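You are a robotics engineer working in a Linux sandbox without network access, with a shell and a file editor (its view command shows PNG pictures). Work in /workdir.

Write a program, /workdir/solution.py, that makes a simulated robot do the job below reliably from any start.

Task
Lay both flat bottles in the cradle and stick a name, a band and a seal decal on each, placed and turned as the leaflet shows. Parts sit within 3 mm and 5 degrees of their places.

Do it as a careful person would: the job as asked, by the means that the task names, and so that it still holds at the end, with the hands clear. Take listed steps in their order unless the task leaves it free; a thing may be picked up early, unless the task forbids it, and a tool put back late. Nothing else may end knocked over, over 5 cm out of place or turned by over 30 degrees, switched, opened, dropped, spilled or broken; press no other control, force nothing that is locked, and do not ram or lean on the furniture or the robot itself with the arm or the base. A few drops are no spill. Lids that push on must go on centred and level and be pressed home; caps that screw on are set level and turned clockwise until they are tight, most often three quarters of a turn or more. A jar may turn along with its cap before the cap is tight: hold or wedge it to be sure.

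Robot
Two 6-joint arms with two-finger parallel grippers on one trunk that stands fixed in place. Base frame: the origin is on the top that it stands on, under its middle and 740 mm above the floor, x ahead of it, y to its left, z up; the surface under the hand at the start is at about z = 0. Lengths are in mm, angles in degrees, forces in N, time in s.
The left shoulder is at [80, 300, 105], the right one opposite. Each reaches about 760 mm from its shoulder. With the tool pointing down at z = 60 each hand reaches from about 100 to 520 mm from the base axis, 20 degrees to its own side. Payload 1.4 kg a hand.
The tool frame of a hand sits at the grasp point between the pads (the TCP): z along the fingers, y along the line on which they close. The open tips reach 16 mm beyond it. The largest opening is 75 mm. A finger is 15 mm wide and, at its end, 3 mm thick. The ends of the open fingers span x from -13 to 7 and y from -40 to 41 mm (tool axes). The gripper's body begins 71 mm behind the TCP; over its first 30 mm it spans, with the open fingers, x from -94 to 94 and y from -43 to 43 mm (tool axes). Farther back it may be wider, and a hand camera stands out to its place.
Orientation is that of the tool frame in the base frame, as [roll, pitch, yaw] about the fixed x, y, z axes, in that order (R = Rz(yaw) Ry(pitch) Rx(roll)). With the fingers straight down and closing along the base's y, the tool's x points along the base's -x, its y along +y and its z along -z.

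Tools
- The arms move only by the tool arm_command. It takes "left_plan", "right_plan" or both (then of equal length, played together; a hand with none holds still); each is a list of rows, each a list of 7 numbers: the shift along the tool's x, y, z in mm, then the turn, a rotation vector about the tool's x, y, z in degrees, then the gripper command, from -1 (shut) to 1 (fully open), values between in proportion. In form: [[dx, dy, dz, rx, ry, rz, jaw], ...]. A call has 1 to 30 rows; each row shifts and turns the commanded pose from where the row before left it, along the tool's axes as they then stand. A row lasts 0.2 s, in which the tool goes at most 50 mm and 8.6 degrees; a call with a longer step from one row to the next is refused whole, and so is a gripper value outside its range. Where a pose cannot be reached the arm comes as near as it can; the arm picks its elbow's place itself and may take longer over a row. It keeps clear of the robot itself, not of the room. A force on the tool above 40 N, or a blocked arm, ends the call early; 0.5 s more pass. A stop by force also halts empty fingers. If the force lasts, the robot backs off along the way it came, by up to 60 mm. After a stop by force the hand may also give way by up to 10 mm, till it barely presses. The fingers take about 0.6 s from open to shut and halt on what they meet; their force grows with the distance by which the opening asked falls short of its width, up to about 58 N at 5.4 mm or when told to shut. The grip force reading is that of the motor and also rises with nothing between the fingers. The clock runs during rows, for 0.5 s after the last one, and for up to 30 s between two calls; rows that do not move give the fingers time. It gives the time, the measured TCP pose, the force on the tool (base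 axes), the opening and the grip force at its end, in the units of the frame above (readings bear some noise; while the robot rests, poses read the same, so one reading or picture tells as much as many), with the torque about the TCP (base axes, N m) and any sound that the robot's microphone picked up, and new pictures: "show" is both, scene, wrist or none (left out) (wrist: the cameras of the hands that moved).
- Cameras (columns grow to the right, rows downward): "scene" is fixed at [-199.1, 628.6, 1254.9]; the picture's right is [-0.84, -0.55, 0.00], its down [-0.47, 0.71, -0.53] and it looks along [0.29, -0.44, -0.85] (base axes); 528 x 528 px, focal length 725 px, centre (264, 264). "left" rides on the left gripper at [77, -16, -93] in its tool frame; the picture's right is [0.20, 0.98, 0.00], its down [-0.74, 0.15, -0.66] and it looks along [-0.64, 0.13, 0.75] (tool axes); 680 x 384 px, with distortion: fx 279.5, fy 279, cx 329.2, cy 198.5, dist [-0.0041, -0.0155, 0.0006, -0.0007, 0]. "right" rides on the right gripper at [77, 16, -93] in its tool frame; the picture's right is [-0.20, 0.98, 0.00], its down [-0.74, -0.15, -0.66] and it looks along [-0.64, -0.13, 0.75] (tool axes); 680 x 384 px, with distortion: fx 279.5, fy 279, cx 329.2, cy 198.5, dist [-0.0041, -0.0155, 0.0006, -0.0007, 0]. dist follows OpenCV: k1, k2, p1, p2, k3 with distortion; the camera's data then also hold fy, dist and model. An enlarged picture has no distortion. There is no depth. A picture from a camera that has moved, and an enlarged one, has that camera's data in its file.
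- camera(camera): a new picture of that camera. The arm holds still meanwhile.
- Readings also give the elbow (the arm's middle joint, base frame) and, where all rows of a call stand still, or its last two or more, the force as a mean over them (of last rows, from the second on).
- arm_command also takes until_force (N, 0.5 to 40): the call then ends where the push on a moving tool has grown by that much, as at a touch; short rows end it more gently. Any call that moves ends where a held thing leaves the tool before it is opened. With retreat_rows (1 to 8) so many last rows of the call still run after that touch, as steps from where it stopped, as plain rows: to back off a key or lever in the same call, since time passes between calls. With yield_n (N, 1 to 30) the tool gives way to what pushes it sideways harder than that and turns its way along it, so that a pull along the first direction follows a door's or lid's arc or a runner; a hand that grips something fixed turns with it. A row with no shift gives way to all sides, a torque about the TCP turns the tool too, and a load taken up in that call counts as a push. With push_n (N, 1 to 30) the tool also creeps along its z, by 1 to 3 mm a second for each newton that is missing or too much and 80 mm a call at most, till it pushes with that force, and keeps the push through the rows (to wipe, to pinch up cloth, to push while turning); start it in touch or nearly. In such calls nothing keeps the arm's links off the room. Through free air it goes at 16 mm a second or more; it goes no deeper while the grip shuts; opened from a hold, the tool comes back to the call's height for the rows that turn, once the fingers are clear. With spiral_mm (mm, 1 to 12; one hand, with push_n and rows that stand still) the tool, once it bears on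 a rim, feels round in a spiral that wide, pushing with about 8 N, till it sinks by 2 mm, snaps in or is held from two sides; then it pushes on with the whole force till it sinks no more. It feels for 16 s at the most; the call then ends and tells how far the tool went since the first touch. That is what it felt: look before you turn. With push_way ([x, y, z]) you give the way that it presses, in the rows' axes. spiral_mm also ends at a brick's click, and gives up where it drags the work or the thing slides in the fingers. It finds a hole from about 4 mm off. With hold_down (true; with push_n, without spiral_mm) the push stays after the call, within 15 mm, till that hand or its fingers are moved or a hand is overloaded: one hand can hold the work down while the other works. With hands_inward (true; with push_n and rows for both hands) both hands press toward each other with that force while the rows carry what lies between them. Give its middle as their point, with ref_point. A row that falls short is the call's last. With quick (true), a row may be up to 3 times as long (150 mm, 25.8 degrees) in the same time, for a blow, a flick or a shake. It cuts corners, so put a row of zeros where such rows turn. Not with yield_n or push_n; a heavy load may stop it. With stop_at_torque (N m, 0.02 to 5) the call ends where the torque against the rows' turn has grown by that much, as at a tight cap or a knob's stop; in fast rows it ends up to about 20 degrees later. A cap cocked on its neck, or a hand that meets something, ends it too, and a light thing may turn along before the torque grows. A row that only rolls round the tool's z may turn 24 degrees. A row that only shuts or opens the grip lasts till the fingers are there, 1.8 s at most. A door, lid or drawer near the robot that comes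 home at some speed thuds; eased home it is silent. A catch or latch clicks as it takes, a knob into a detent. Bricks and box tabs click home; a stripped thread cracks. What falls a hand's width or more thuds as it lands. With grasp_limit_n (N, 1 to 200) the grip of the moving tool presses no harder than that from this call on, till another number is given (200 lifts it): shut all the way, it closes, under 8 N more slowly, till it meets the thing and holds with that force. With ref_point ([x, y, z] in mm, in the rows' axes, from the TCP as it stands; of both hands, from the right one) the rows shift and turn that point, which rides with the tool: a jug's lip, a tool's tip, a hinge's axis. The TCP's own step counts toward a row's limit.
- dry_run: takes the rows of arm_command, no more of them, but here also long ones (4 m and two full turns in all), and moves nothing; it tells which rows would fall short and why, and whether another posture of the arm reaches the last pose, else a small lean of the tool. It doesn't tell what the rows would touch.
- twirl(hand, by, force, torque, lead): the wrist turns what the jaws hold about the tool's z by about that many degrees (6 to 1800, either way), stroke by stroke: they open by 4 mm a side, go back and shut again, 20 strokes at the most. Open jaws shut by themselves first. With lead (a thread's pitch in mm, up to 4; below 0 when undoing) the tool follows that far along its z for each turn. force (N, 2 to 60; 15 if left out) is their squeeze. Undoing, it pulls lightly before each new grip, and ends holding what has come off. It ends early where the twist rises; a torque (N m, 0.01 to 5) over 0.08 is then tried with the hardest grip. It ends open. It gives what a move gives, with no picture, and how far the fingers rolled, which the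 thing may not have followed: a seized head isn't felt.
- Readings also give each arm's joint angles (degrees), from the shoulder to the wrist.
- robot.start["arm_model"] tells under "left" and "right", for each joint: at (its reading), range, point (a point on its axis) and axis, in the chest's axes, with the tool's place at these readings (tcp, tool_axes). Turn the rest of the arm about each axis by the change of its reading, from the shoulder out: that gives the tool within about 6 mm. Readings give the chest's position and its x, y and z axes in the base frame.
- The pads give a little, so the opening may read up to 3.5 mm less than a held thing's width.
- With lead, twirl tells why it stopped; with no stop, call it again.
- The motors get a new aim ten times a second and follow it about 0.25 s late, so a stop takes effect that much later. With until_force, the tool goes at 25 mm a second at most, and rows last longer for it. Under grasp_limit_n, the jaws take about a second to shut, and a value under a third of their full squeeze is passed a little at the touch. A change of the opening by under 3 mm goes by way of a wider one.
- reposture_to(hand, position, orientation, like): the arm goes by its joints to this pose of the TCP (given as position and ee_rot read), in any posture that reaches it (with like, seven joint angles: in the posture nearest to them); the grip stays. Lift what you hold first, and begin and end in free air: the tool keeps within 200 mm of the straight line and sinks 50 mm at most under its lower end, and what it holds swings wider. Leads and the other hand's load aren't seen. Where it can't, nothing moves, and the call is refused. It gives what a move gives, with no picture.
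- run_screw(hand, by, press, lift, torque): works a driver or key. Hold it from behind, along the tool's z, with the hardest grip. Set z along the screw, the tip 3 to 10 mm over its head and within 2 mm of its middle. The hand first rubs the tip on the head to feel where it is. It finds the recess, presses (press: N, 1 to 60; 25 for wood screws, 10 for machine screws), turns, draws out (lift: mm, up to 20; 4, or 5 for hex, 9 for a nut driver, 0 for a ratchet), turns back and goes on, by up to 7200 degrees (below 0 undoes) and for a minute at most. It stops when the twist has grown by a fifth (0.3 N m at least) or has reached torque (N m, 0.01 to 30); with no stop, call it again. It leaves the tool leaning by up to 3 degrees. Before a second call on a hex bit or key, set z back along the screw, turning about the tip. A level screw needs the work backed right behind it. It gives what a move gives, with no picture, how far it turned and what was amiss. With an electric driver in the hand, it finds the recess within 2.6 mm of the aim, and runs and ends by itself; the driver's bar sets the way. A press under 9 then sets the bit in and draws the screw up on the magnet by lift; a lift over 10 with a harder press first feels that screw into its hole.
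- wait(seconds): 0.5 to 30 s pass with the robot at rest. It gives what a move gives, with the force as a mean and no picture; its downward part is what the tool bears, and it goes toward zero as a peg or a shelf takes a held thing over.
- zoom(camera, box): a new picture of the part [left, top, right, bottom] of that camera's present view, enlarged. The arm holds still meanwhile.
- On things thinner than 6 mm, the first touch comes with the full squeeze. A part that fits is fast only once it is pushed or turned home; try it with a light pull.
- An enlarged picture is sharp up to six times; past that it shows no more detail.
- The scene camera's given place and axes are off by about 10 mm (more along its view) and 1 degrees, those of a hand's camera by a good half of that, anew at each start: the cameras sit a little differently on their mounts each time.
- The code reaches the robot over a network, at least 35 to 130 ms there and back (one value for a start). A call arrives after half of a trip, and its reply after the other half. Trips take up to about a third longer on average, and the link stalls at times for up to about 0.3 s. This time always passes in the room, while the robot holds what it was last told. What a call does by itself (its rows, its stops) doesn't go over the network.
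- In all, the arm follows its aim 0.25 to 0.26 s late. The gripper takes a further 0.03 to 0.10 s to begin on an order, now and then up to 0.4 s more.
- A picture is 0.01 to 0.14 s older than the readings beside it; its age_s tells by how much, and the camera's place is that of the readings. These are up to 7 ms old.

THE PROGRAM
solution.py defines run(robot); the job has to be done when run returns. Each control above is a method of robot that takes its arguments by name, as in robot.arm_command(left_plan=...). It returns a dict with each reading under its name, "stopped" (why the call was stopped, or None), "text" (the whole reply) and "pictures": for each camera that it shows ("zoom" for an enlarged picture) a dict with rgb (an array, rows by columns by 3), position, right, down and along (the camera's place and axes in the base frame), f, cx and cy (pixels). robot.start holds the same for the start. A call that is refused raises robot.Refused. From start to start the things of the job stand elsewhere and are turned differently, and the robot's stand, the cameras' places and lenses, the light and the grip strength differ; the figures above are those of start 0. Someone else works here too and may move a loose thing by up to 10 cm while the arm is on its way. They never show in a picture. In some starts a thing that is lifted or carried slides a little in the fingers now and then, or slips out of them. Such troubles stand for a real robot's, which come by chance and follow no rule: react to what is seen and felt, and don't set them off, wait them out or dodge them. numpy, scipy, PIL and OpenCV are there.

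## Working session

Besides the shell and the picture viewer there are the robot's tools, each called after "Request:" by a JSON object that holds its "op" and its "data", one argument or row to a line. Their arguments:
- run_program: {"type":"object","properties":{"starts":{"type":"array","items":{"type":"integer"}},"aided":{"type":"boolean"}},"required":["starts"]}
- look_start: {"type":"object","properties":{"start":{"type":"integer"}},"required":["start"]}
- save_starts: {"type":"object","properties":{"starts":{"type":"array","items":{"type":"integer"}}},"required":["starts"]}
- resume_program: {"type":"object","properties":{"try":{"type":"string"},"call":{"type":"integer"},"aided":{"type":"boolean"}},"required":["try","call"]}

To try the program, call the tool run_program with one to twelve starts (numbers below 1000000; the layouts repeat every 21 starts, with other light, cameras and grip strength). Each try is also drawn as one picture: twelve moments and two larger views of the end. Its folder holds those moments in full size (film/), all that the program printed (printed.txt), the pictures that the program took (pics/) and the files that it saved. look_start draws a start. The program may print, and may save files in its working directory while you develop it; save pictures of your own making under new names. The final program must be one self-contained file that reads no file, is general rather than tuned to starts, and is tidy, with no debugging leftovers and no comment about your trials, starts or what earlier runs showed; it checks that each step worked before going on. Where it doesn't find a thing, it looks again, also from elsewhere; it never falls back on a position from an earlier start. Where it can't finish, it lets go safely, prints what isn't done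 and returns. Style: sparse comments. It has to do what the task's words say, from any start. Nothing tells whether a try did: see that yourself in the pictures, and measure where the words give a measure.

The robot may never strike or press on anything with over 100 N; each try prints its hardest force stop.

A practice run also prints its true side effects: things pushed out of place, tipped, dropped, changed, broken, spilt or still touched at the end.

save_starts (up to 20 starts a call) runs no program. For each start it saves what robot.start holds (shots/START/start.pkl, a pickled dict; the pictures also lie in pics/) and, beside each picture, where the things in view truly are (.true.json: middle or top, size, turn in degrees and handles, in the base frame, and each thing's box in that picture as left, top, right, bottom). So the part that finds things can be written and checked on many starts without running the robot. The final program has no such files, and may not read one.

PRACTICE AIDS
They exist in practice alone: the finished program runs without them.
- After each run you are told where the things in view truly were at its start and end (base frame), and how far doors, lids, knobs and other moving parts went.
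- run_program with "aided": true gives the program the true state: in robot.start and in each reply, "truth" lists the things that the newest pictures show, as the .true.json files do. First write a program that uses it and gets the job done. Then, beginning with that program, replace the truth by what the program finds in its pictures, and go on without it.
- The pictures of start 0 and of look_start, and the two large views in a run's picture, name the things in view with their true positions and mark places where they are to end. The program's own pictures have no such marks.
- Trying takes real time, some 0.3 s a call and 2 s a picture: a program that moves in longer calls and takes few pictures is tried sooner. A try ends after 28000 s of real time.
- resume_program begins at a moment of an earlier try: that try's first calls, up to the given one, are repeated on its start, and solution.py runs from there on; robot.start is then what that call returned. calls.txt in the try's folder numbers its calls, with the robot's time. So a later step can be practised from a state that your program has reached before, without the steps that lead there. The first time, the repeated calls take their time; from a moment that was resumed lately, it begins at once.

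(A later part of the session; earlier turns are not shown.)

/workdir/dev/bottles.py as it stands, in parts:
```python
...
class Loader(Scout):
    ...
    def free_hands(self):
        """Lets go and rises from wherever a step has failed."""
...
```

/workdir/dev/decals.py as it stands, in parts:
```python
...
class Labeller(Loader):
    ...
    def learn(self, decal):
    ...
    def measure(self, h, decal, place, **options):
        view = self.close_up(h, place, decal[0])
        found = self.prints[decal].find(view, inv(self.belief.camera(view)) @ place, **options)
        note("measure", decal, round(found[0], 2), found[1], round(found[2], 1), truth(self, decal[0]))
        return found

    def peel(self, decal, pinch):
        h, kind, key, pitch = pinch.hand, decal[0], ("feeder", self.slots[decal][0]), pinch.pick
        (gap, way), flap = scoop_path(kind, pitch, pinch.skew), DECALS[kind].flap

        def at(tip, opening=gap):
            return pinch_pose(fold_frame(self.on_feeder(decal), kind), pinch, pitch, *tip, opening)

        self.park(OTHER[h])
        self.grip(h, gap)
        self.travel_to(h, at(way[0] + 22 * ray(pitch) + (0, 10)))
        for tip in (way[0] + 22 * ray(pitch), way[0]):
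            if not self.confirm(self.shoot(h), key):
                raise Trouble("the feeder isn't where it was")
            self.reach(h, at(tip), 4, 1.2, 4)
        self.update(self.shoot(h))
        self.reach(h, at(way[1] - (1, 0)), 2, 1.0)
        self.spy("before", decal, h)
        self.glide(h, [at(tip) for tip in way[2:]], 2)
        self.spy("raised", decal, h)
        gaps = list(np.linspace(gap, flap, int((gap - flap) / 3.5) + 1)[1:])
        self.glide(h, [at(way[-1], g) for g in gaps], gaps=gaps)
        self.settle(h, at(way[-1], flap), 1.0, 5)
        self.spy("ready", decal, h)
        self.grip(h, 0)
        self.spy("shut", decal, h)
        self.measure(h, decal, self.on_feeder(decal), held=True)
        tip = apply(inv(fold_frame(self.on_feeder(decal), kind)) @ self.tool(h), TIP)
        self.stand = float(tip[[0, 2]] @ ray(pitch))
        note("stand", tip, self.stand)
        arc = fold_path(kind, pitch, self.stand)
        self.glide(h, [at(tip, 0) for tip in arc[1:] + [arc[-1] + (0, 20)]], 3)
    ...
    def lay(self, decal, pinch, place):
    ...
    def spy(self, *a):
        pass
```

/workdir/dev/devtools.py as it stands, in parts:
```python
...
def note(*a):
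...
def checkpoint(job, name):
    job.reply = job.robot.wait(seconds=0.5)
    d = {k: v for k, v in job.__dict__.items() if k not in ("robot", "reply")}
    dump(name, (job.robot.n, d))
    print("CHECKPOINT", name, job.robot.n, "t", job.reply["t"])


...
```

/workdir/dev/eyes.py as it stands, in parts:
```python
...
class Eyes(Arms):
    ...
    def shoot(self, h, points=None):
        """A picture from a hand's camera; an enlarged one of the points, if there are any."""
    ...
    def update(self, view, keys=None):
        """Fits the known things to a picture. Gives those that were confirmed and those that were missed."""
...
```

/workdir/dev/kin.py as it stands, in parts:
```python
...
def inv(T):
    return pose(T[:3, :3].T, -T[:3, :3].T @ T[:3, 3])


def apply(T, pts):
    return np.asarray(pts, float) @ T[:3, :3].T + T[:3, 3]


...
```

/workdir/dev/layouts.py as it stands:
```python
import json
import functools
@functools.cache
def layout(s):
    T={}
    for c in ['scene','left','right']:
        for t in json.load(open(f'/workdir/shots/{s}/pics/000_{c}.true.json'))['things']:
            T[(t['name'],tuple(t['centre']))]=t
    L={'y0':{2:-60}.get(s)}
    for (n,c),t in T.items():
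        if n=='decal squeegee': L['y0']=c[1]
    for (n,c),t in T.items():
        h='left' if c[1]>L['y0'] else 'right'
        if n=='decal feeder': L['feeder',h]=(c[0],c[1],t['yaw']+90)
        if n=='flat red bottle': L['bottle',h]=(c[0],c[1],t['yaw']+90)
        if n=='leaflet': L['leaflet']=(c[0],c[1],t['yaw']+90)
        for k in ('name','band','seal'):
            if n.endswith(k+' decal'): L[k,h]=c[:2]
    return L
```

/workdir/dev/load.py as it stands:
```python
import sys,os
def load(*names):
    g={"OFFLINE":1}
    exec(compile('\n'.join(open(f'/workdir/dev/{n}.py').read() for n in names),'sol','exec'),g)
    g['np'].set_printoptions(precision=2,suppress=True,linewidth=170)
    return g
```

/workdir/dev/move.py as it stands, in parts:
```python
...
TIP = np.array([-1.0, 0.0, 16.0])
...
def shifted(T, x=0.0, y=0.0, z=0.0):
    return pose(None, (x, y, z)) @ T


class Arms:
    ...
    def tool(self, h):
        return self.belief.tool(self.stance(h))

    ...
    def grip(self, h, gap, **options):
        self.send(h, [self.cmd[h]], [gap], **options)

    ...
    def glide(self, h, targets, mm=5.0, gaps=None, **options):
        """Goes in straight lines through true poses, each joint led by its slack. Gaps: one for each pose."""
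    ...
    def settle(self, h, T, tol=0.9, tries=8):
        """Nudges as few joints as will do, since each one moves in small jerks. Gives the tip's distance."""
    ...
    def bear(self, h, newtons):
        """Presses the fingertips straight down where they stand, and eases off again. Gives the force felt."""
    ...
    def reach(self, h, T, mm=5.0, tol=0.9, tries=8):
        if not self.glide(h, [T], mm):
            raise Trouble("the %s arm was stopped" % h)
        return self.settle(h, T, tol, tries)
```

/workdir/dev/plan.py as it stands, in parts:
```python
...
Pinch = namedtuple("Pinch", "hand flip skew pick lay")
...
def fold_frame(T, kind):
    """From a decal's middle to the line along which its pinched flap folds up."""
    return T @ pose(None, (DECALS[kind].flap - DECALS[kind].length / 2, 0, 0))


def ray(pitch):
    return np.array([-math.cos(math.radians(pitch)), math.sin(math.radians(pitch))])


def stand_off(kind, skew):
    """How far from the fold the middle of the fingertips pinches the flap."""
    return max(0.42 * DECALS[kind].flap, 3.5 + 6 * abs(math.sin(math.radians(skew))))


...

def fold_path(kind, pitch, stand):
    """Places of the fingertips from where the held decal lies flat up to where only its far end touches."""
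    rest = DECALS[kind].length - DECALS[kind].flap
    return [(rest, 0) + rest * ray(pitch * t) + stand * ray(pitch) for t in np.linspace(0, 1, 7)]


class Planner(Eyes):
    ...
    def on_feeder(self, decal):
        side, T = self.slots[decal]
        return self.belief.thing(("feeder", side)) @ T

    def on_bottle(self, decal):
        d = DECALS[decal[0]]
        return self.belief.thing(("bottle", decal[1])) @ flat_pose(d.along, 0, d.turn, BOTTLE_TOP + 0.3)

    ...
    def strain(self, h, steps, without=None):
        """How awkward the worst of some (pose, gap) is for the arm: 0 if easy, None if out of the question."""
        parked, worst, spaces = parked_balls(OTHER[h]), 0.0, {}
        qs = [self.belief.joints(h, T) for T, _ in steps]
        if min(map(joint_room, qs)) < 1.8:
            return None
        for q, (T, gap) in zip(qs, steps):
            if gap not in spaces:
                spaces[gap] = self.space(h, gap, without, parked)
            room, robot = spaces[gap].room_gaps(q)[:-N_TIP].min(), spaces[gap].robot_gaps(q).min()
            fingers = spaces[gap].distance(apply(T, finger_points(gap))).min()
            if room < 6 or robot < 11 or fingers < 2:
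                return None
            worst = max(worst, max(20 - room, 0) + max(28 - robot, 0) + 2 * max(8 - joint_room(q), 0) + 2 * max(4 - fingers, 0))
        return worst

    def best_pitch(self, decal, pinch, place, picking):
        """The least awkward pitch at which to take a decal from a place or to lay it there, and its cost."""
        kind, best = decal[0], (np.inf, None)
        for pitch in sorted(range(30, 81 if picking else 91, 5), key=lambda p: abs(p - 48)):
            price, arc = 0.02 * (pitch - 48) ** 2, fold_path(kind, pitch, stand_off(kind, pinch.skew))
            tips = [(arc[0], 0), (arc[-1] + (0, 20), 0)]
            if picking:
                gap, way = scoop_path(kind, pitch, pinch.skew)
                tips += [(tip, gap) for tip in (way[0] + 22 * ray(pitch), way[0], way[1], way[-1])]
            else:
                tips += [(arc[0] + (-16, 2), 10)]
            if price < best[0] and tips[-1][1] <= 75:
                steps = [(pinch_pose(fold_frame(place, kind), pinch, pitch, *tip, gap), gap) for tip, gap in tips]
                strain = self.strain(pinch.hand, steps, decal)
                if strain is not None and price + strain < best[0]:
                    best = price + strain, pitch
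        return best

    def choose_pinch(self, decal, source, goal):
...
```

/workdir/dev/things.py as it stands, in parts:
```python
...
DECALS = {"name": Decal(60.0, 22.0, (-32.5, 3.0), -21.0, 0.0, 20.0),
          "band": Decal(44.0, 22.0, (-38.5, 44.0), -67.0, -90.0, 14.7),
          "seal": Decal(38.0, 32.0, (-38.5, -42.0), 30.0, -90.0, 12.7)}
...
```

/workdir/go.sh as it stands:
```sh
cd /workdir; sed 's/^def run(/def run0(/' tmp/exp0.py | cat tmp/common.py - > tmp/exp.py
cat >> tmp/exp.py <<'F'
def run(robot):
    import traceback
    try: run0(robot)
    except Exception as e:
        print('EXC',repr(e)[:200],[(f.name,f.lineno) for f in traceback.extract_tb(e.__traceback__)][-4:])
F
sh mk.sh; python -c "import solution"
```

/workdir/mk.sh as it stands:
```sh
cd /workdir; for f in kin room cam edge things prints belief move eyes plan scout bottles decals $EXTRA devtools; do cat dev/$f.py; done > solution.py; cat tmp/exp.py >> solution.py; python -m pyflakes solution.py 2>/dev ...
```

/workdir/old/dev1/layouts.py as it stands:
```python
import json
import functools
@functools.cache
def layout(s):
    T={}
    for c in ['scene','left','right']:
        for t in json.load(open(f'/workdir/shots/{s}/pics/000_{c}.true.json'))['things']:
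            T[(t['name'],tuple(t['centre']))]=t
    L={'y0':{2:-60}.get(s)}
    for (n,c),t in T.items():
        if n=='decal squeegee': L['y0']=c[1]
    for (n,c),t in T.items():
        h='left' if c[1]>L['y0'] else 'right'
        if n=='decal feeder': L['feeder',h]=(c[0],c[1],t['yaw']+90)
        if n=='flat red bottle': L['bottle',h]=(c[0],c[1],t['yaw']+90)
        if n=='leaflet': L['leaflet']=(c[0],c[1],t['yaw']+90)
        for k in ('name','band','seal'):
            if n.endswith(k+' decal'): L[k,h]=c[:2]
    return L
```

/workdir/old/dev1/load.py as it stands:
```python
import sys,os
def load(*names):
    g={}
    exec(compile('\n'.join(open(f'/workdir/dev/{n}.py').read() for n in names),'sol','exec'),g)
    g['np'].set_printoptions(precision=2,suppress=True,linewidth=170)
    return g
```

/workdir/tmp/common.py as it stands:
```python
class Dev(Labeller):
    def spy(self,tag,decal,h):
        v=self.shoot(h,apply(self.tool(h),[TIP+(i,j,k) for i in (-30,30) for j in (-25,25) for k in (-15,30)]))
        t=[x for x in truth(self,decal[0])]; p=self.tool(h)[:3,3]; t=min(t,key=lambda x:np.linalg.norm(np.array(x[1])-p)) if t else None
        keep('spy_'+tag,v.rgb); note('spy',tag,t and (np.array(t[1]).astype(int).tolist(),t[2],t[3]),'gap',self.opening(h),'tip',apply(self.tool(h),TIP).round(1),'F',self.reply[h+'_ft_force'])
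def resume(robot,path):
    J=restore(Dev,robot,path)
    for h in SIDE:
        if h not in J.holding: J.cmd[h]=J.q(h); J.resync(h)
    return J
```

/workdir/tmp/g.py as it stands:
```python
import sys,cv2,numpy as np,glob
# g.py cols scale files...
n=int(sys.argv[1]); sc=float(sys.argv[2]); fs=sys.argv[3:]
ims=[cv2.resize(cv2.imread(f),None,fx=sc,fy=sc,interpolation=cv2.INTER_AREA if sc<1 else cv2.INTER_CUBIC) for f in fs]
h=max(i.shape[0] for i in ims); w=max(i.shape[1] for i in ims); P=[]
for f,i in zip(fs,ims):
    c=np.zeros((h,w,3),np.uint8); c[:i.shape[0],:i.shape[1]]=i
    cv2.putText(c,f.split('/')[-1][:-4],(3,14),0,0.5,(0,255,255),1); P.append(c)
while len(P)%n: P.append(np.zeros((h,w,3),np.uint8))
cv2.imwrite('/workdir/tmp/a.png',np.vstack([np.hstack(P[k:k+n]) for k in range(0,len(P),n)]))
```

```bash
cd /workdir && d=$(ls -d runs/* | tail -1); grep -v "fit" $d/log.txt | sed 's/\[(.*//' | cut -c1-170; python tmp/g.py 6 0.45 $d/ov/*spy_{raised,ready,shut,down,open,end}.jpg
```

```text
147 print ('name', 'left') 15.3
147 Pinch(hand='left', flip=0, skew=0, pick=65, lay=60)
153   settle 1 [-0.2 -0.2  0.3  0.   0.3 -0.1]
155   settle 0 [-0.5  0.1 -0.1 -0.1  0.3 -0.2]
157   settle 0 [ 0.1 -0.3  0.3 -0.2  0.2 -0.1]
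158 spy before ([197, 182, 75], -94.0, 0) gap 36.7 tip [184.5 186.8  71.1] F [-0.4, -0.3, 0.3]
160 spy raised ([198, 182, 81], -94.0, 0) gap 36.7 tip [188.7 186.3  86.4] F [-1.0, -0.5, -1.5]
162   settle 1 [ 0.4 -0.4  0.4  0.2  0.1  0.1]
163 spy ready ([207, 182, 75], -96.0, 0) gap 19.7 tip [182.  187.   82.5] F [-0.7, 0.1, -0.2]
165 spy shut ([207, 182, 75], -96.0, 0) gap 0.0 tip [182.3 186.2  83.1] F [0.3, -0.3, 0.3]
166 measure ('name', 'left') 0.91 [ 9.85  0.1  -1.31] -0.2 
166 stand [-3.6  -0.48  7.85] 8.63286933723725
168 spy peeled ([207, 182, 75], -96.0, 0) gap 0.0 tip [205.1 185.5 138.7] F [1.0, 0.0, 0.3]
169 measure ('name', 'left') 0.22 [0. 0. 0.] 0.0 
174   settle 1 [ 0.2  0.4  1.1  0.4 -0.3  0.4]
178   settle 2 [ 0.4  0.3  1.   0.6 -0.1 -0. ]
182   settle 3 [-0.1 -0.6 -0.2  0.  -0.4  0. ]
183 spy low ([207, 182, 75], -96.0, 0) gap 0.0 tip [133.4  11.9  70. ] F [-0.6, 0.0, 0.2]
184 measure ('name', 'left') 0.05 [0. 0. 0.] 0.0 
186 spy down ([207, 182, 75], -96.0, 0) gap 0.0 tip [133.6  12.5  66.6] F [0.2, 1.0, 0.1]
187 measure ('name', 'left') 0.04 [0. 0. 0.] 0.0 
189   bear [-2.0, -0.6, 9.9] [-4.5 -0.4 -6.6 -0.1  1.6  0.6]
191 spy pressed ([207, 182, 75], -96.0, 0) gap 0.0 tip [130.5  11.1  61.8] F [0.3, 0.2, 1.7]
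192 measure ('name', 'left') 0.05 [0. 0. 0.] 0.0 
194 spy open ([207, 182, 75], -96.0, 0) gap 10.0 tip [137.8  13.1  65.8] F [0.9, 0.3, -0.1]
196 spy off ([207, 182, 75], -96.0, 0) gap 10.0 tip [119.3  11.3  68. ] F [0.8, 1.1, -0.1]
199 spy end ([207, 182, 75], -96.0, 0) gap 10.0 tip [116.9  10.2  89.9] F [-0.2, -0.3, -0.5]
200 measure ('name', 'left') 0.04 [0. 0. 0.] 0.0 
203 print ('band', 'left') 11.2
203 Pinch(hand='left', flip=0, skew=0, pick=65, lay=50)
208   settle 1 [ 0.3 -0.  -0.1  0.2 -0.2  0.3]
211   settle 1 [-0.2 -0.4  0.2  0.2  0.2 -0.1]
213   settle 0 [-0.2 -0.1  0.9 -0.2 -0.1 -0. ]
214 spy before ([194, 223, 75], -4.0, 0) gap 37.0 tip [189.4 227.3  70.5] F [-0.7, -0.8, -0.4]
216 spy raised ([195, 223, 79], -4.0, 0) gap 37.0 tip [191.4 227.9  85.2] F [-0.4, 0.8, -0.8]
217   settle 0 [ 0.3 -0.1 -0.2  0.3  0.  -0.1]
218 spy ready ([196, 224, 80], -4.0, 11) gap 15.1 tip [182.2 227.8  81.1] F [0.9, 0.4, 1.5]
220 spy shut ([203, 223, 82], -5.0, 0) gap 0.0 tip [185.5 228.   83.3] F [1.7, -0.4, 3.0]
221 measure ('band', 'left') 0.82 [ 5.18 -0.03  0.03] -0.5 
221 stand [0.39 0.52 7.99] 7.082005194593617
223 spy peeled ([208, 223, 113], -4.0, 66) gap 0.0 tip [199.7 227.9 127.5] F [0.2, 0.3, -0.7]
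224 measure ('band', 'left') 0.1 [0. 0. 0.] 0.0 
229   settle 1 [ 1.1  0.1 -0.1  0.1  0.1  0.2]
231   settle 0 [ 0.2 -0.1  0.6  0.   0.1  0. ]
236   settle 4 [ 0.1 -0.3  0.4 -0.2 -0.1  0.2]
237 spy low ([100, 4, 66], -91.0, 2) gap 0.0 tip [101.3  23.2  67.3] F [0.2, -0.2, 0.1]
238 measure ('band', 'left') 0.83 [ 1.   -0.05 -0.15] 0.1 
240 spy down ([100, 3, 66], -90.0, 0) gap 0.0 tip [99.8 22.5 66.6] F [0.6, 0.4, 1.0]
241 measure ('band', 'left') 0.83 [ 1.65 -1.35 -0.08] -0.1 
243   bear [1.0, -1.6, 9.0] [-1.4  3.3 -6.   1.4  0.2 -0.5]
245 spy pressed ([100, 3, 66], -91.0, 0) gap 0.0 tip [101.8  22.1  66.4] F [-0.6, 1.0, 1.1]
246 measure ('band', 'left') 0.83 [ 1.86  0.9  -0.1 ] -0.1 
248 spy open ([100, 4, 64], -91.0, 0) gap 9.7 tip [102.1  22.3  64.3] F [1.0, 1.3, -0.3]
250 spy off ([100, 5, 60], -91.0, 0) gap 9.7 tip [100.9  33.7  68.7] F [0.1, -0.6, 1.0]
253 spy end ([100, 5, 60], -91.0, 0) gap 9.7 tip [100.6  34.8  93.3] F [0.9, 0.2, -0.8]
254 measure ('band', 'left') 0.97 [ 2.28  0.22 -0.4 ] 2.0 
257 print ('seal', 'left') 26.3
257 Pinch(hand='left', flip=0, skew=15, pick=50, lay=55)
261   settle 0 [ 0.7 -0.1 -0.   0.1 -0.4 -0.3]
264   settle 1 [0.3 0.3 1.  0.5 0.  0. ]
267   settle 1 [ 0.5 -0.   0.2  0.1 -0.   0.1]
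268 spy before ([187, 138, 75], -4.0, 0) gap 19.7 tip [177.9 141.9  73.8] F [-1.0, 0.6, -0.4]
270 spy raised ([188, 138, 77], -4.0, 0) gap 19.7 tip [179.6 141.6  80.7] F [-1.0, 0.6, 0.3]
272   settle 1 [-0.  -0.3  0.   0.1  0.2 -0.1]
273 spy ready ([188, 138, 78], -4.0, 0) gap 12.7 tip [177.  142.2  79.3] F [-0.2, -0.1, 0.3]
275 spy shut ([190, 138, 80], -5.0, 1) gap 0.0 tip [176.6 141.9  79.5] F [-0.2, -0.4, 0.0]
276 measure ('seal', 'left') 0.62 [ 0.56  0.03 -0.21] -0.3 
276 stand [-3.74  0.    4.17] 5.600985070380765
278 spy peeled ([195, 138, 109], -4.0, 51) gap 0.0 tip [186.3 142.2 118.1] F [0.7, 0.5, -1.4]
279 measure ('seal', 'left') 0.14 [0. 0. 0.] 0.0 
283   settle 0 [ 0.1 -0.4  0.2  0.2 -0.   0.1]
287   settle 2 [-0.2  0.2 -0.5  0.2  0.5  0.4]
288   settle 0 [ 0.3 -0.6 -0.1  0.   0.1 -0.1]
289 spy low ([198, 6, 67], -90.0, 11) gap 0.0 tip [198.2  22.1  67. ] F [-0.2, 0.6, 1.2]
290 measure ('seal', 'left') 0.58 [-1.22  0.26 -0.09] 2.4 
292 spy down ([198, 6, 65], -90.0, 1) gap 0.0 tip [198.2  22.3  64.1] F [-2.1, 3.2, 4.8]
293 measure ('seal', 'left') 0.64 [-0.45  0.12 -0.58] -0.6 
295   bear [0.2, -1.2, 10.5] [-3.   2.  -4.6  1.   0.7 -0.3]
297 spy pressed ([199, 6, 65], -90.0, 0) gap 0.0 tip [198.9  22.1  64.5] F [-0.4, 1.4, 2.1]
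298 measure ('seal', 'left') 0.64 [-0.16  0.79 -0.4 ] -0.3 
300 spy open ([201, 4, 66], -78.0, 11) gap 10.0 tip [199.   17.5  68.2] F [0.8, 0.8, -0.4]
302 spy off ([200, 6, 63], -78.0, 11) gap 10.0 tip [198.5  31.7  66.7] F [-0.2, 0.0, -0.9]
305 spy end ([200, 6, 63], -78.0, 11) gap 10.0 tip [198.7  31.9  92.5] F [0.7, -0.3, -0.5]
306 measure ('seal', 'left') 0.61 [ 3.47  1.71 14.75] 2.0 
```

View /workdir/tmp/a.png

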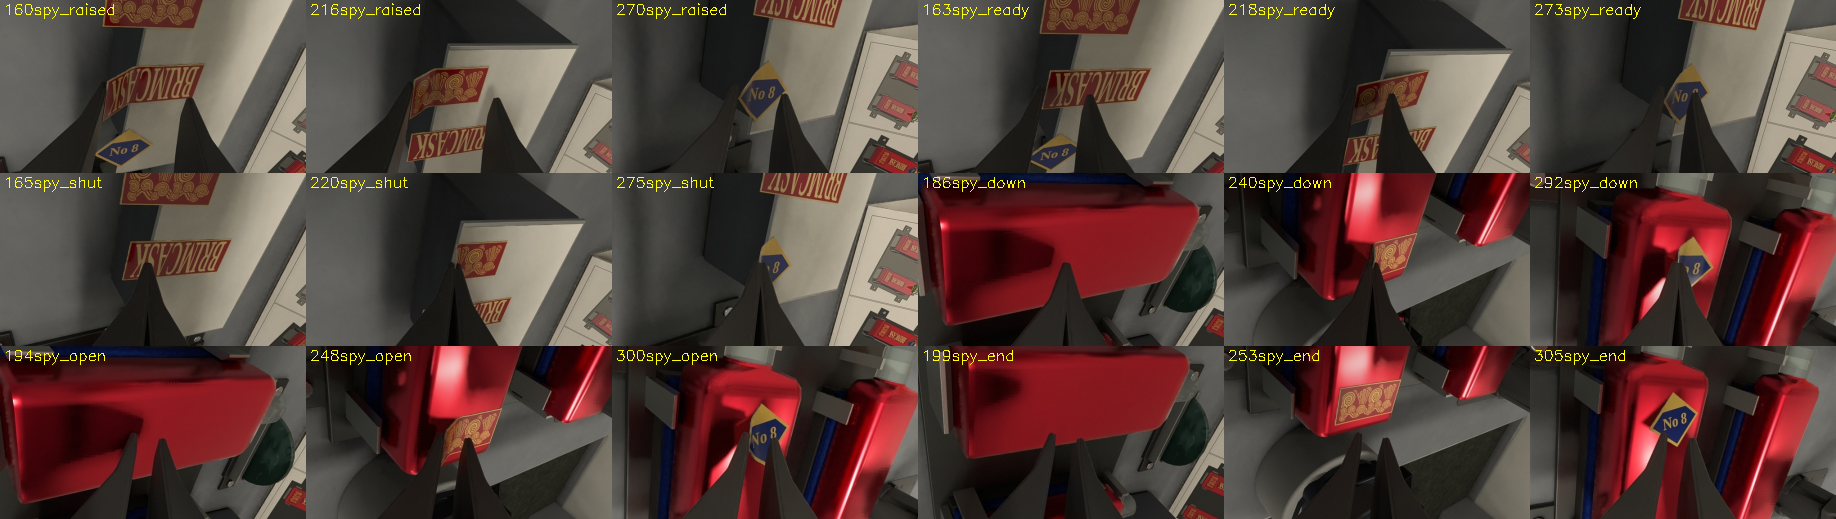

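```bash
cd /workdir && d=runs/044_start4; python tmp/g.py 3 0.9 $d/ov/{289,292,297,300,302,305}spy*.jpg
```

```text
(no output)
```

View /workdir/tmp/a.png

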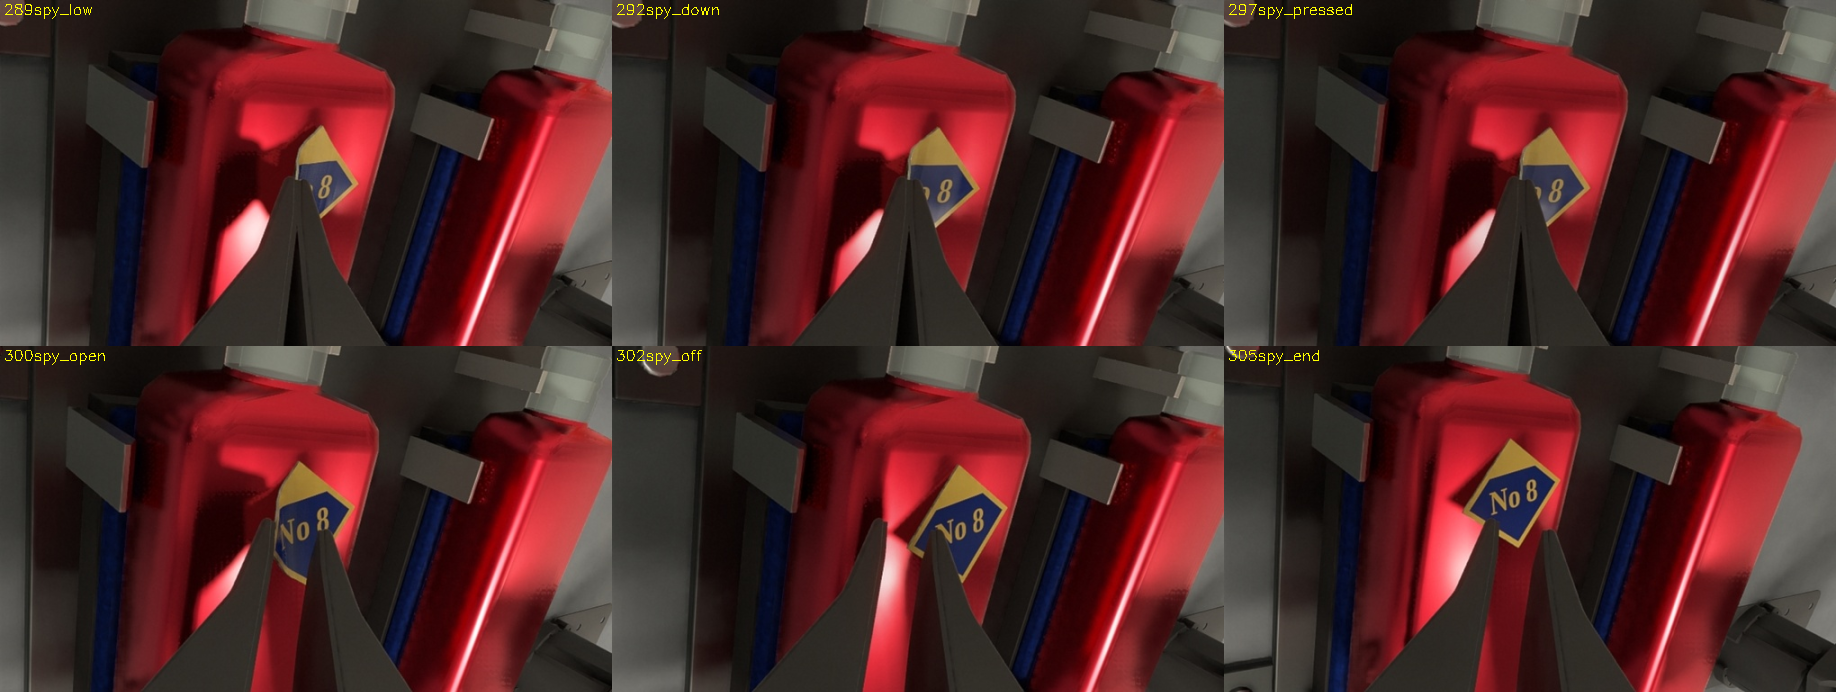

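```bash
cd /workdir && python - <<'E'
s=open('dev/plan.py').read()
old=s[s.index('def stand_off'):s.index('def fold_path')]
new='''def stand_off(skew):
    """How far from the fold the middle of the fingertips pinches the flap."""
    return 2.8 + 6 * abs(math.sin(math.radians(skew)))


def scoop_path(kind, pitch, skew):
    """Opening, and places of the lower fingertip from behind the flap's end to where the flap is partly raised."""
    flap, (back, up), left = DECALS[kind].flap, ray(pitch), math.radians(0.68 * pitch)
    gap = 2 * flap * math.sin(left)
    first = min(8, (-gap * back - 1.2) / up - stand_off(skew) + stand_off(0))
    last = flap * math.cos(left) - stand_off(skew)
    way = [flap * ray(0.32 * pitch * t) - (first + (last - first) * t) * ray(pitch) for t in np.linspace(0, 1, 4)]
    return gap, [way[0] - (6, 0), *way]


'''
s=s.replace(old,new).replace("stand_off(kind, pinch.skew)","stand_off(pinch.skew)")
s=s.replace("range(30, 81 if picking else 91, 5)","range(30, 76 if picking else 91, 5)").replace("if room < 6 or robot < 11 or fingers < 2:","if room < 6 or robot < 11 or fingers < 0.4:").replace(" + 2 * max(4 - fingers, 0))",")")
open('dev/plan.py','w').write(s)
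s=open('dev/decals.py').read()
old=s[s.index('        self.reach(h, at(way[1] - (1, 0))'):s.index('        self.spy("ready"')]
new='''        self.reach(h, at(way[1] - (0.5, 0)), 2, 1.0)
        self.spy("before", decal, h)
        self.glide(h, [at(tip) for tip in way[2:]], 2)
        self.settle(h, at(way[-1]), 1.0, 4)
'''
s=s.replace(old,new).replace("(gap, way), flap = scoop_path(kind, pitch, pinch.skew), DECALS[kind].flap","gap, way = scoop_path(kind, pitch, pinch.skew)")
open('dev/decals.py','w').write(s)
E
cat >> tmp/common.py <<'E'
def release(J,decal,P,press,gap=6):
    h,kind=P.hand,decal[0]; F=fold_frame(J.on_bottle(decal),kind)
    if press: J.bear(h,press); J.spy('pressed',decal,h)
    J.grip(h,gap); J.spy('open',decal,h); del J.holding[h]
    T=J.tool(h); z=apply(inv(F)@T,TIP)[2]
    T=shifted(T,*(F[:3,:3]@(-DECALS[kind].flap-4,0,max(0,6-z))))
    J.glide(h,[T],2); J.spy('off',decal,h)
    J.glide(h,[shifted(T,z=25)],5); J.update(J.shoot(h)); J.spy('end',decal,h); J.measure(h,decal,J.on_bottle(decal))
E
cat > tmp/exp0.py <<'E'
def run(robot):
    J=resume(robot,'/workdir/runs/044_start4/band2.pkl')
    release(J,('band','left'),Pinch(*J.P),0)
    for decal in (('seal','left'),('name','right'),('band','right'),('seal','right')):
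      try:
        J.learn(decal); kind=decal[0]+decal[1][0]
        P=J.choose_pinch(decal,J.on_feeder(decal),J.on_bottle(decal))[0][1]; h=P.hand; note(P)
        J.peel(decal,P); J.P=tuple(P); checkpoint(J,kind+'1')
        at=J.lay(decal,P,lambda:J.on_bottle(decal)); checkpoint(J,kind+'2')
        release(J,decal,P,0)
      except Trouble as e: note('TROUBLE',e); J.free_hands()
E
sh go.sh
cat > tmp/l.sh <<'E'
d=${1:-$(ls -d runs/* | tail -1)}; grep -v "fit\|settle\|print" $d/log.txt | sed 's/\[(.*//' | cut -c1-150
E
```

```text
(no output)
```

Request:
{"op": "resume_program", "data": {
  "try": "044_start4",
  "call": 242,
  "aided": true
}}

```text
start 4: the program ran to its end; ended at 443 s after 88 calls; force stops 0; side effects: dc name is still touched; dc name does not stay where it was left; picture: runs/045_start4/film.png
truly, at the start (base frame, mm): flat red bottle middle [314.0, 345.0, 17.0], turned -78.0 degrees; band decal middle [194.0, 223.0, 75.0], turned -4.0 degrees; name decal middle [197.0, 182.0, 75.0], turned -94.0 degrees; blue seal decal middle [187.0, 138.0, 75.0], turned -4.0 degrees; flat red bottle middle [270.0, -455.0, 17.0], turned -71.0 degrees; band decal middle [266.0, -183.0, 75.0], turned -7.0 degrees; name decal middle [267.0, -225.0, 75.0], turned -97.0 degrees; green seal decal middle [255.0, -269.0, 75.0], turned -7.0 degrees; decal feeder middle [299.0, -232.0, 38.0], turned -97.0 degrees; name decal carton middle [560.0, -390.0, 35.0], turned -87.0 degrees; decal feeder middle [229.0, 176.0, 38.0], turned -94.0 degrees; leaflet middle [512.0, -58.0, 133.0], turned -87.0 degrees; decal squeegee middle [315.0, -60.0, 30.0], turned -90.0 degrees; seal decal carton middle [550.0, -565.0, 35.0], turned -95.0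 degrees
truly, at the end (base frame, mm): flat red bottle middle [168.0, 8.0, 43.0], turned -90.0 degrees; band decal middle [101.0, 2.0, 63.0], turned -90.0 degrees; blue seal decal middle [199.0, 8.0, 60.0], turned -90.0 degrees; flat red bottle middle [169.0, -128.0, 43.0], turned -90.0 degrees; band decal middle [217.0, -132.0, 82.0], turned -32.0 degrees; name decal middle [200.0, -164.0, 111.0], turned -118.0 degrees; green seal decal middle [164.0, -197.0, 100.0], turned -32.0 degrees; decal feeder middle [228.0, -200.0, 77.0], turned -129.0 degrees; decal squeegee middle [315.0, -60.0, 30.0], turned -90.0 degrees; leaflet middle [512.0, -58.0, 133.0], turned -87.0 degrees; decal feeder middle [229.0, 176.0, 38.0], turned -95.0 degrees
CHECKPOINT seall1 275 t 376.4
CHECKPOINT seall2 289 t 392.3
CHECKPOINT namer1 324 t 434.9
EXC Refused('row 1 steps farther than a row can; nothing moved') [('send', 849), ('f', 1671), ('call', 67), ('_answer', 53)]
```

```bash
cd /workdir && sh tmp/l.sh; d=$(ls -d runs/* | tail -1); python tmp/g.py 6 0.45 $(ls $d/ov/*spy_{ready,shut,down,open,off,end}.jpg | tail -24)
```

```text
245 spy open ([100, 2, 63], -90.0, 9) gap 5.9 tip [100.3  22.6  65.6] F [0.5, -0.2, 0.9]
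247 spy off ([100, 2, 63], -90.0, 9) gap 5.9 tip [102.   40.8  67.2] F [-0.6, -0.2, 0.2]
250 spy end ([100, 2, 63], -90.0, 9) gap 5.9 tip [100.4  42.   92.3] F [0.7, 0.2, -1.1]
251 measure ('band', 'left') 0.4 [ 8.29 -1.74  7.02] 2.0 
254 Pinch(hand='left', flip=0, skew=15, pick=50, lay=50)
266 spy before ([187, 138, 76], -4.0, 0) gap 14.0 tip [178.1 141.9  73.8] F [0.5, -0.4, 0.6]
268 spy ready ([188, 138, 78], -4.0, 0) gap 14.0 tip [177.9 142.3  78.6] F [-0.9, -0.7, -0.8]
270 spy shut ([190, 138, 80], -5.0, 1) gap 0.0 tip [176.8 142.7  79.8] F [0.2, 0.4, 1.1]
271 measure ('seal', 'left') 0.62 [ 0.55  0.87 -0.48] 0.1 
271 stand [-3.61  0.8   4.52] 5.781190933218713
273 spy peeled ([192, 136, 109], -4.0, 51) gap 0.0 tip [184.3 141.5 117.9] F [-0.2, -0.4, -0.1]
274 measure ('seal', 'left') 0.15 [0. 0. 0.] 0.0 
284 spy low ([198, 6, 66], -91.0, 3) gap 0.0 tip [198.3  22.3  66.7] F [-0.6, -0.7, -0.2]
285 measure ('seal', 'left') 0.58 [-0.06  0.24 -1.47] 2.5 
287 spy down ([198, 5, 65], -90.0, 0) gap 0.0 tip [198.   22.2  64. ] F [0.4, -0.6, 1.2]
288 measure ('seal', 'left') 0.62 [-0.31 -0.05 -0.48] -0.2 
291 spy open ([199, 5, 65], -90.0, 0) gap 5.9 tip [198.9  19.5  66.6] F [0.7, -0.4, -0.3]
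293 spy off ([199, 8, 60], -90.0, 0) gap 5.9 tip [199.3  36.4  66.6] F [0.4, -0.7, 0.1]
296 spy end ([199, 8, 60], -90.0, 0) gap 5.9 tip [199.   36.7  92.3] F [-0.5, -1.2, -1.6]
297 measure ('seal', 'left') 0.77 [-0.11  0.53 -0.01] 2.0 
301 Pinch(hand='right', flip=1, skew=0, pick=50, lay=65)
311 spy before ([267, -225, 75], -97.0, 0) gap 22.1 tip [ 253.2 -217.4   76.2] F [-0.5, -0.5, 0.1]
317 spy ready ([267, -225, 77], -97.0, 0) gap 22.1 tip [ 256.8 -218.6   77.5] F [-1.2, -1.7, 0.6]
319 spy shut ([270, -225, 83], -97.0, 4) gap 0.0 tip [ 255.8 -219.7   81.8] F [-0.4, 1.3, 0.5]
320 measure ('name', 'right') 0.67 [-0.18 -0.33  0.27] 1.4 
320 stand [-3.94 -1.66  6.54] 7.54060466158776
322 spy peeled ([261, -224, 93], -96.0, 77) gap 0.0 tip [ 255.2 -218.7  101.2] F [3.4, -2.6, -15.6]
323 measure ('name', 'right') 0.13 [0. 0. 0.] 0.0 
```

View /workdir/tmp/a.png

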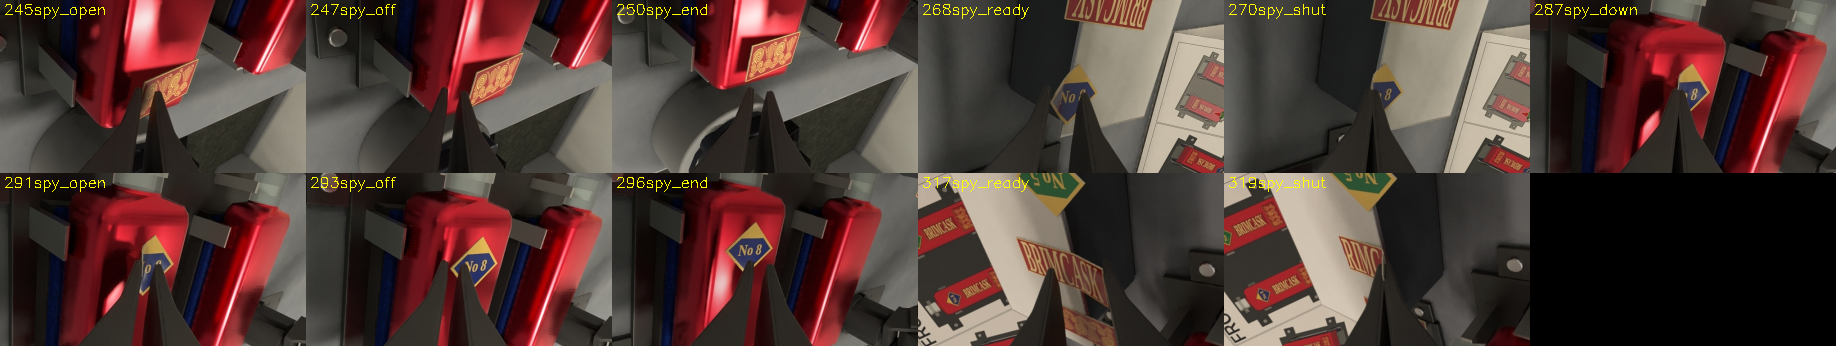

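```bash
cd /workdir && d=runs/045_start4; python tmp/g.py 3 0.9 $d/ov/{311,317,319,322}spy*.jpg $(ls $d/film/*| tail -2); ls $d/film; tail -5 $d/calls.txt
```

```text
00_213s.png
01_228s.png
02_254s.png
03_268s.png
04_284s.png
05_300s.png
06_335s.png
07_354s.png
08_375s.png
09_396s.png
10_440s.png
11_443s.png
325 437.1 s arm_command
326 437.1 s camera
327 439.8 s arm_command
328 439.9 s camera
329 442.7 s arm_command
```

View /workdir/tmp/a.png

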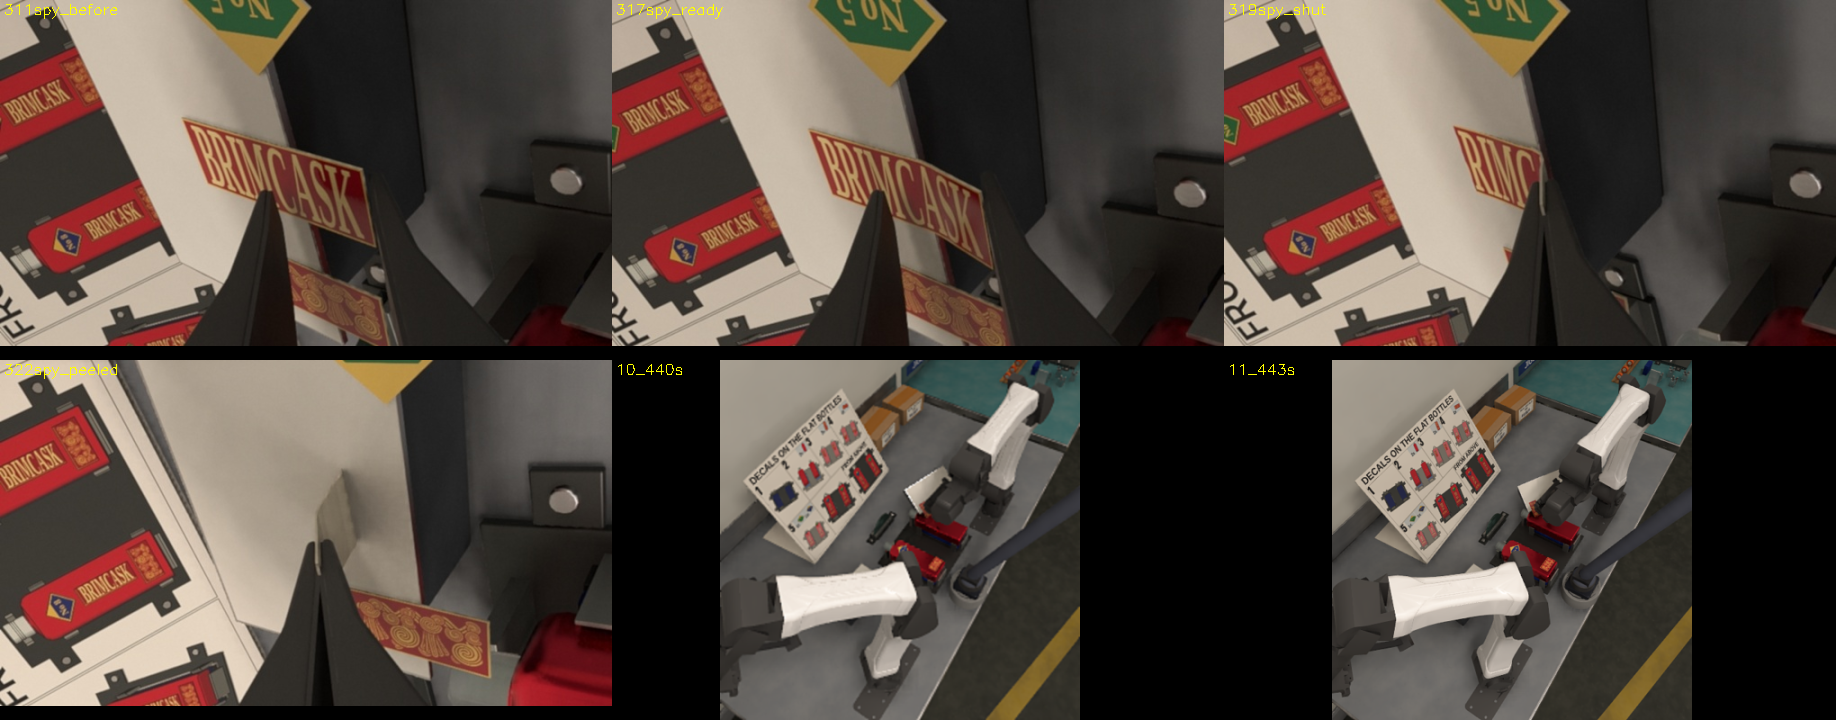

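```bash
cd /workdir && cat tmp/p1.py; cat tmp/p3.py | head -40
```

```text
import sys; sys.path.insert(0,'dev')
from load import load; G=load('kin','room','cam','edge','things','belief','move','eyes','plan','devtools'); globals().update(G)
from layouts import layout
import pickle,time
def world(s,seated=True):
    L=layout(s)
    class R: start=pickle.load(open(f'shots/{s}/start.pkl','rb'))
    E=Planner(R); B=E.belief
    B.set(CRADLE,(1,1,1),(165,L['y0'],0))
    for h in SIDE:
        B.set(('feeder',h),(1,1,1),L['feeder',h])
        B.set(('bottle',h),(1,1,1),(168,L['y0']+68*SIDE[h],0) if seated else L['bottle',h]); B.rest['bottle',h]=26 if seated else 0
    E.leaflet=flat_pose(*L['leaflet'])@flat_pose(-96,0,0)
    return E
if __name__=='__main__':
  for s in map(int,sys.argv[1:]):
    E=world(s); out=''; t=time.time()
    for kind in DECALS:
        for side in SIDE:
            o=E.choose_pinch(side,kind); E.stock[side].remove(kind)
            out+=f'{kind[0]}{side[0]}:'+(f'{o[0][1].hand[0].upper()}{o[0][1].flip} {o[0][1].skew:+3d} {o[0][1].pick}/{o[0][1].lay} c{o[0][0]:2.0f} n{len(o):<2d}' if o else '-------------------- ')+'| '
    print(f'{s:2d}',out,round(time.time()-t),flush=True)
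exec(open('tmp/p1.py').read().split("if __name__")[0])
for s in range(20):
    E=world(s,False); t=time.time()
    print(s,[(lambda o:(round(o[0][0]),tuple(o[0][1]),len(o)) if o else None)(E.choose_grasp(('bottle',h),E.seat(h))) for h in SIDE],round(time.time()-t,1))
```

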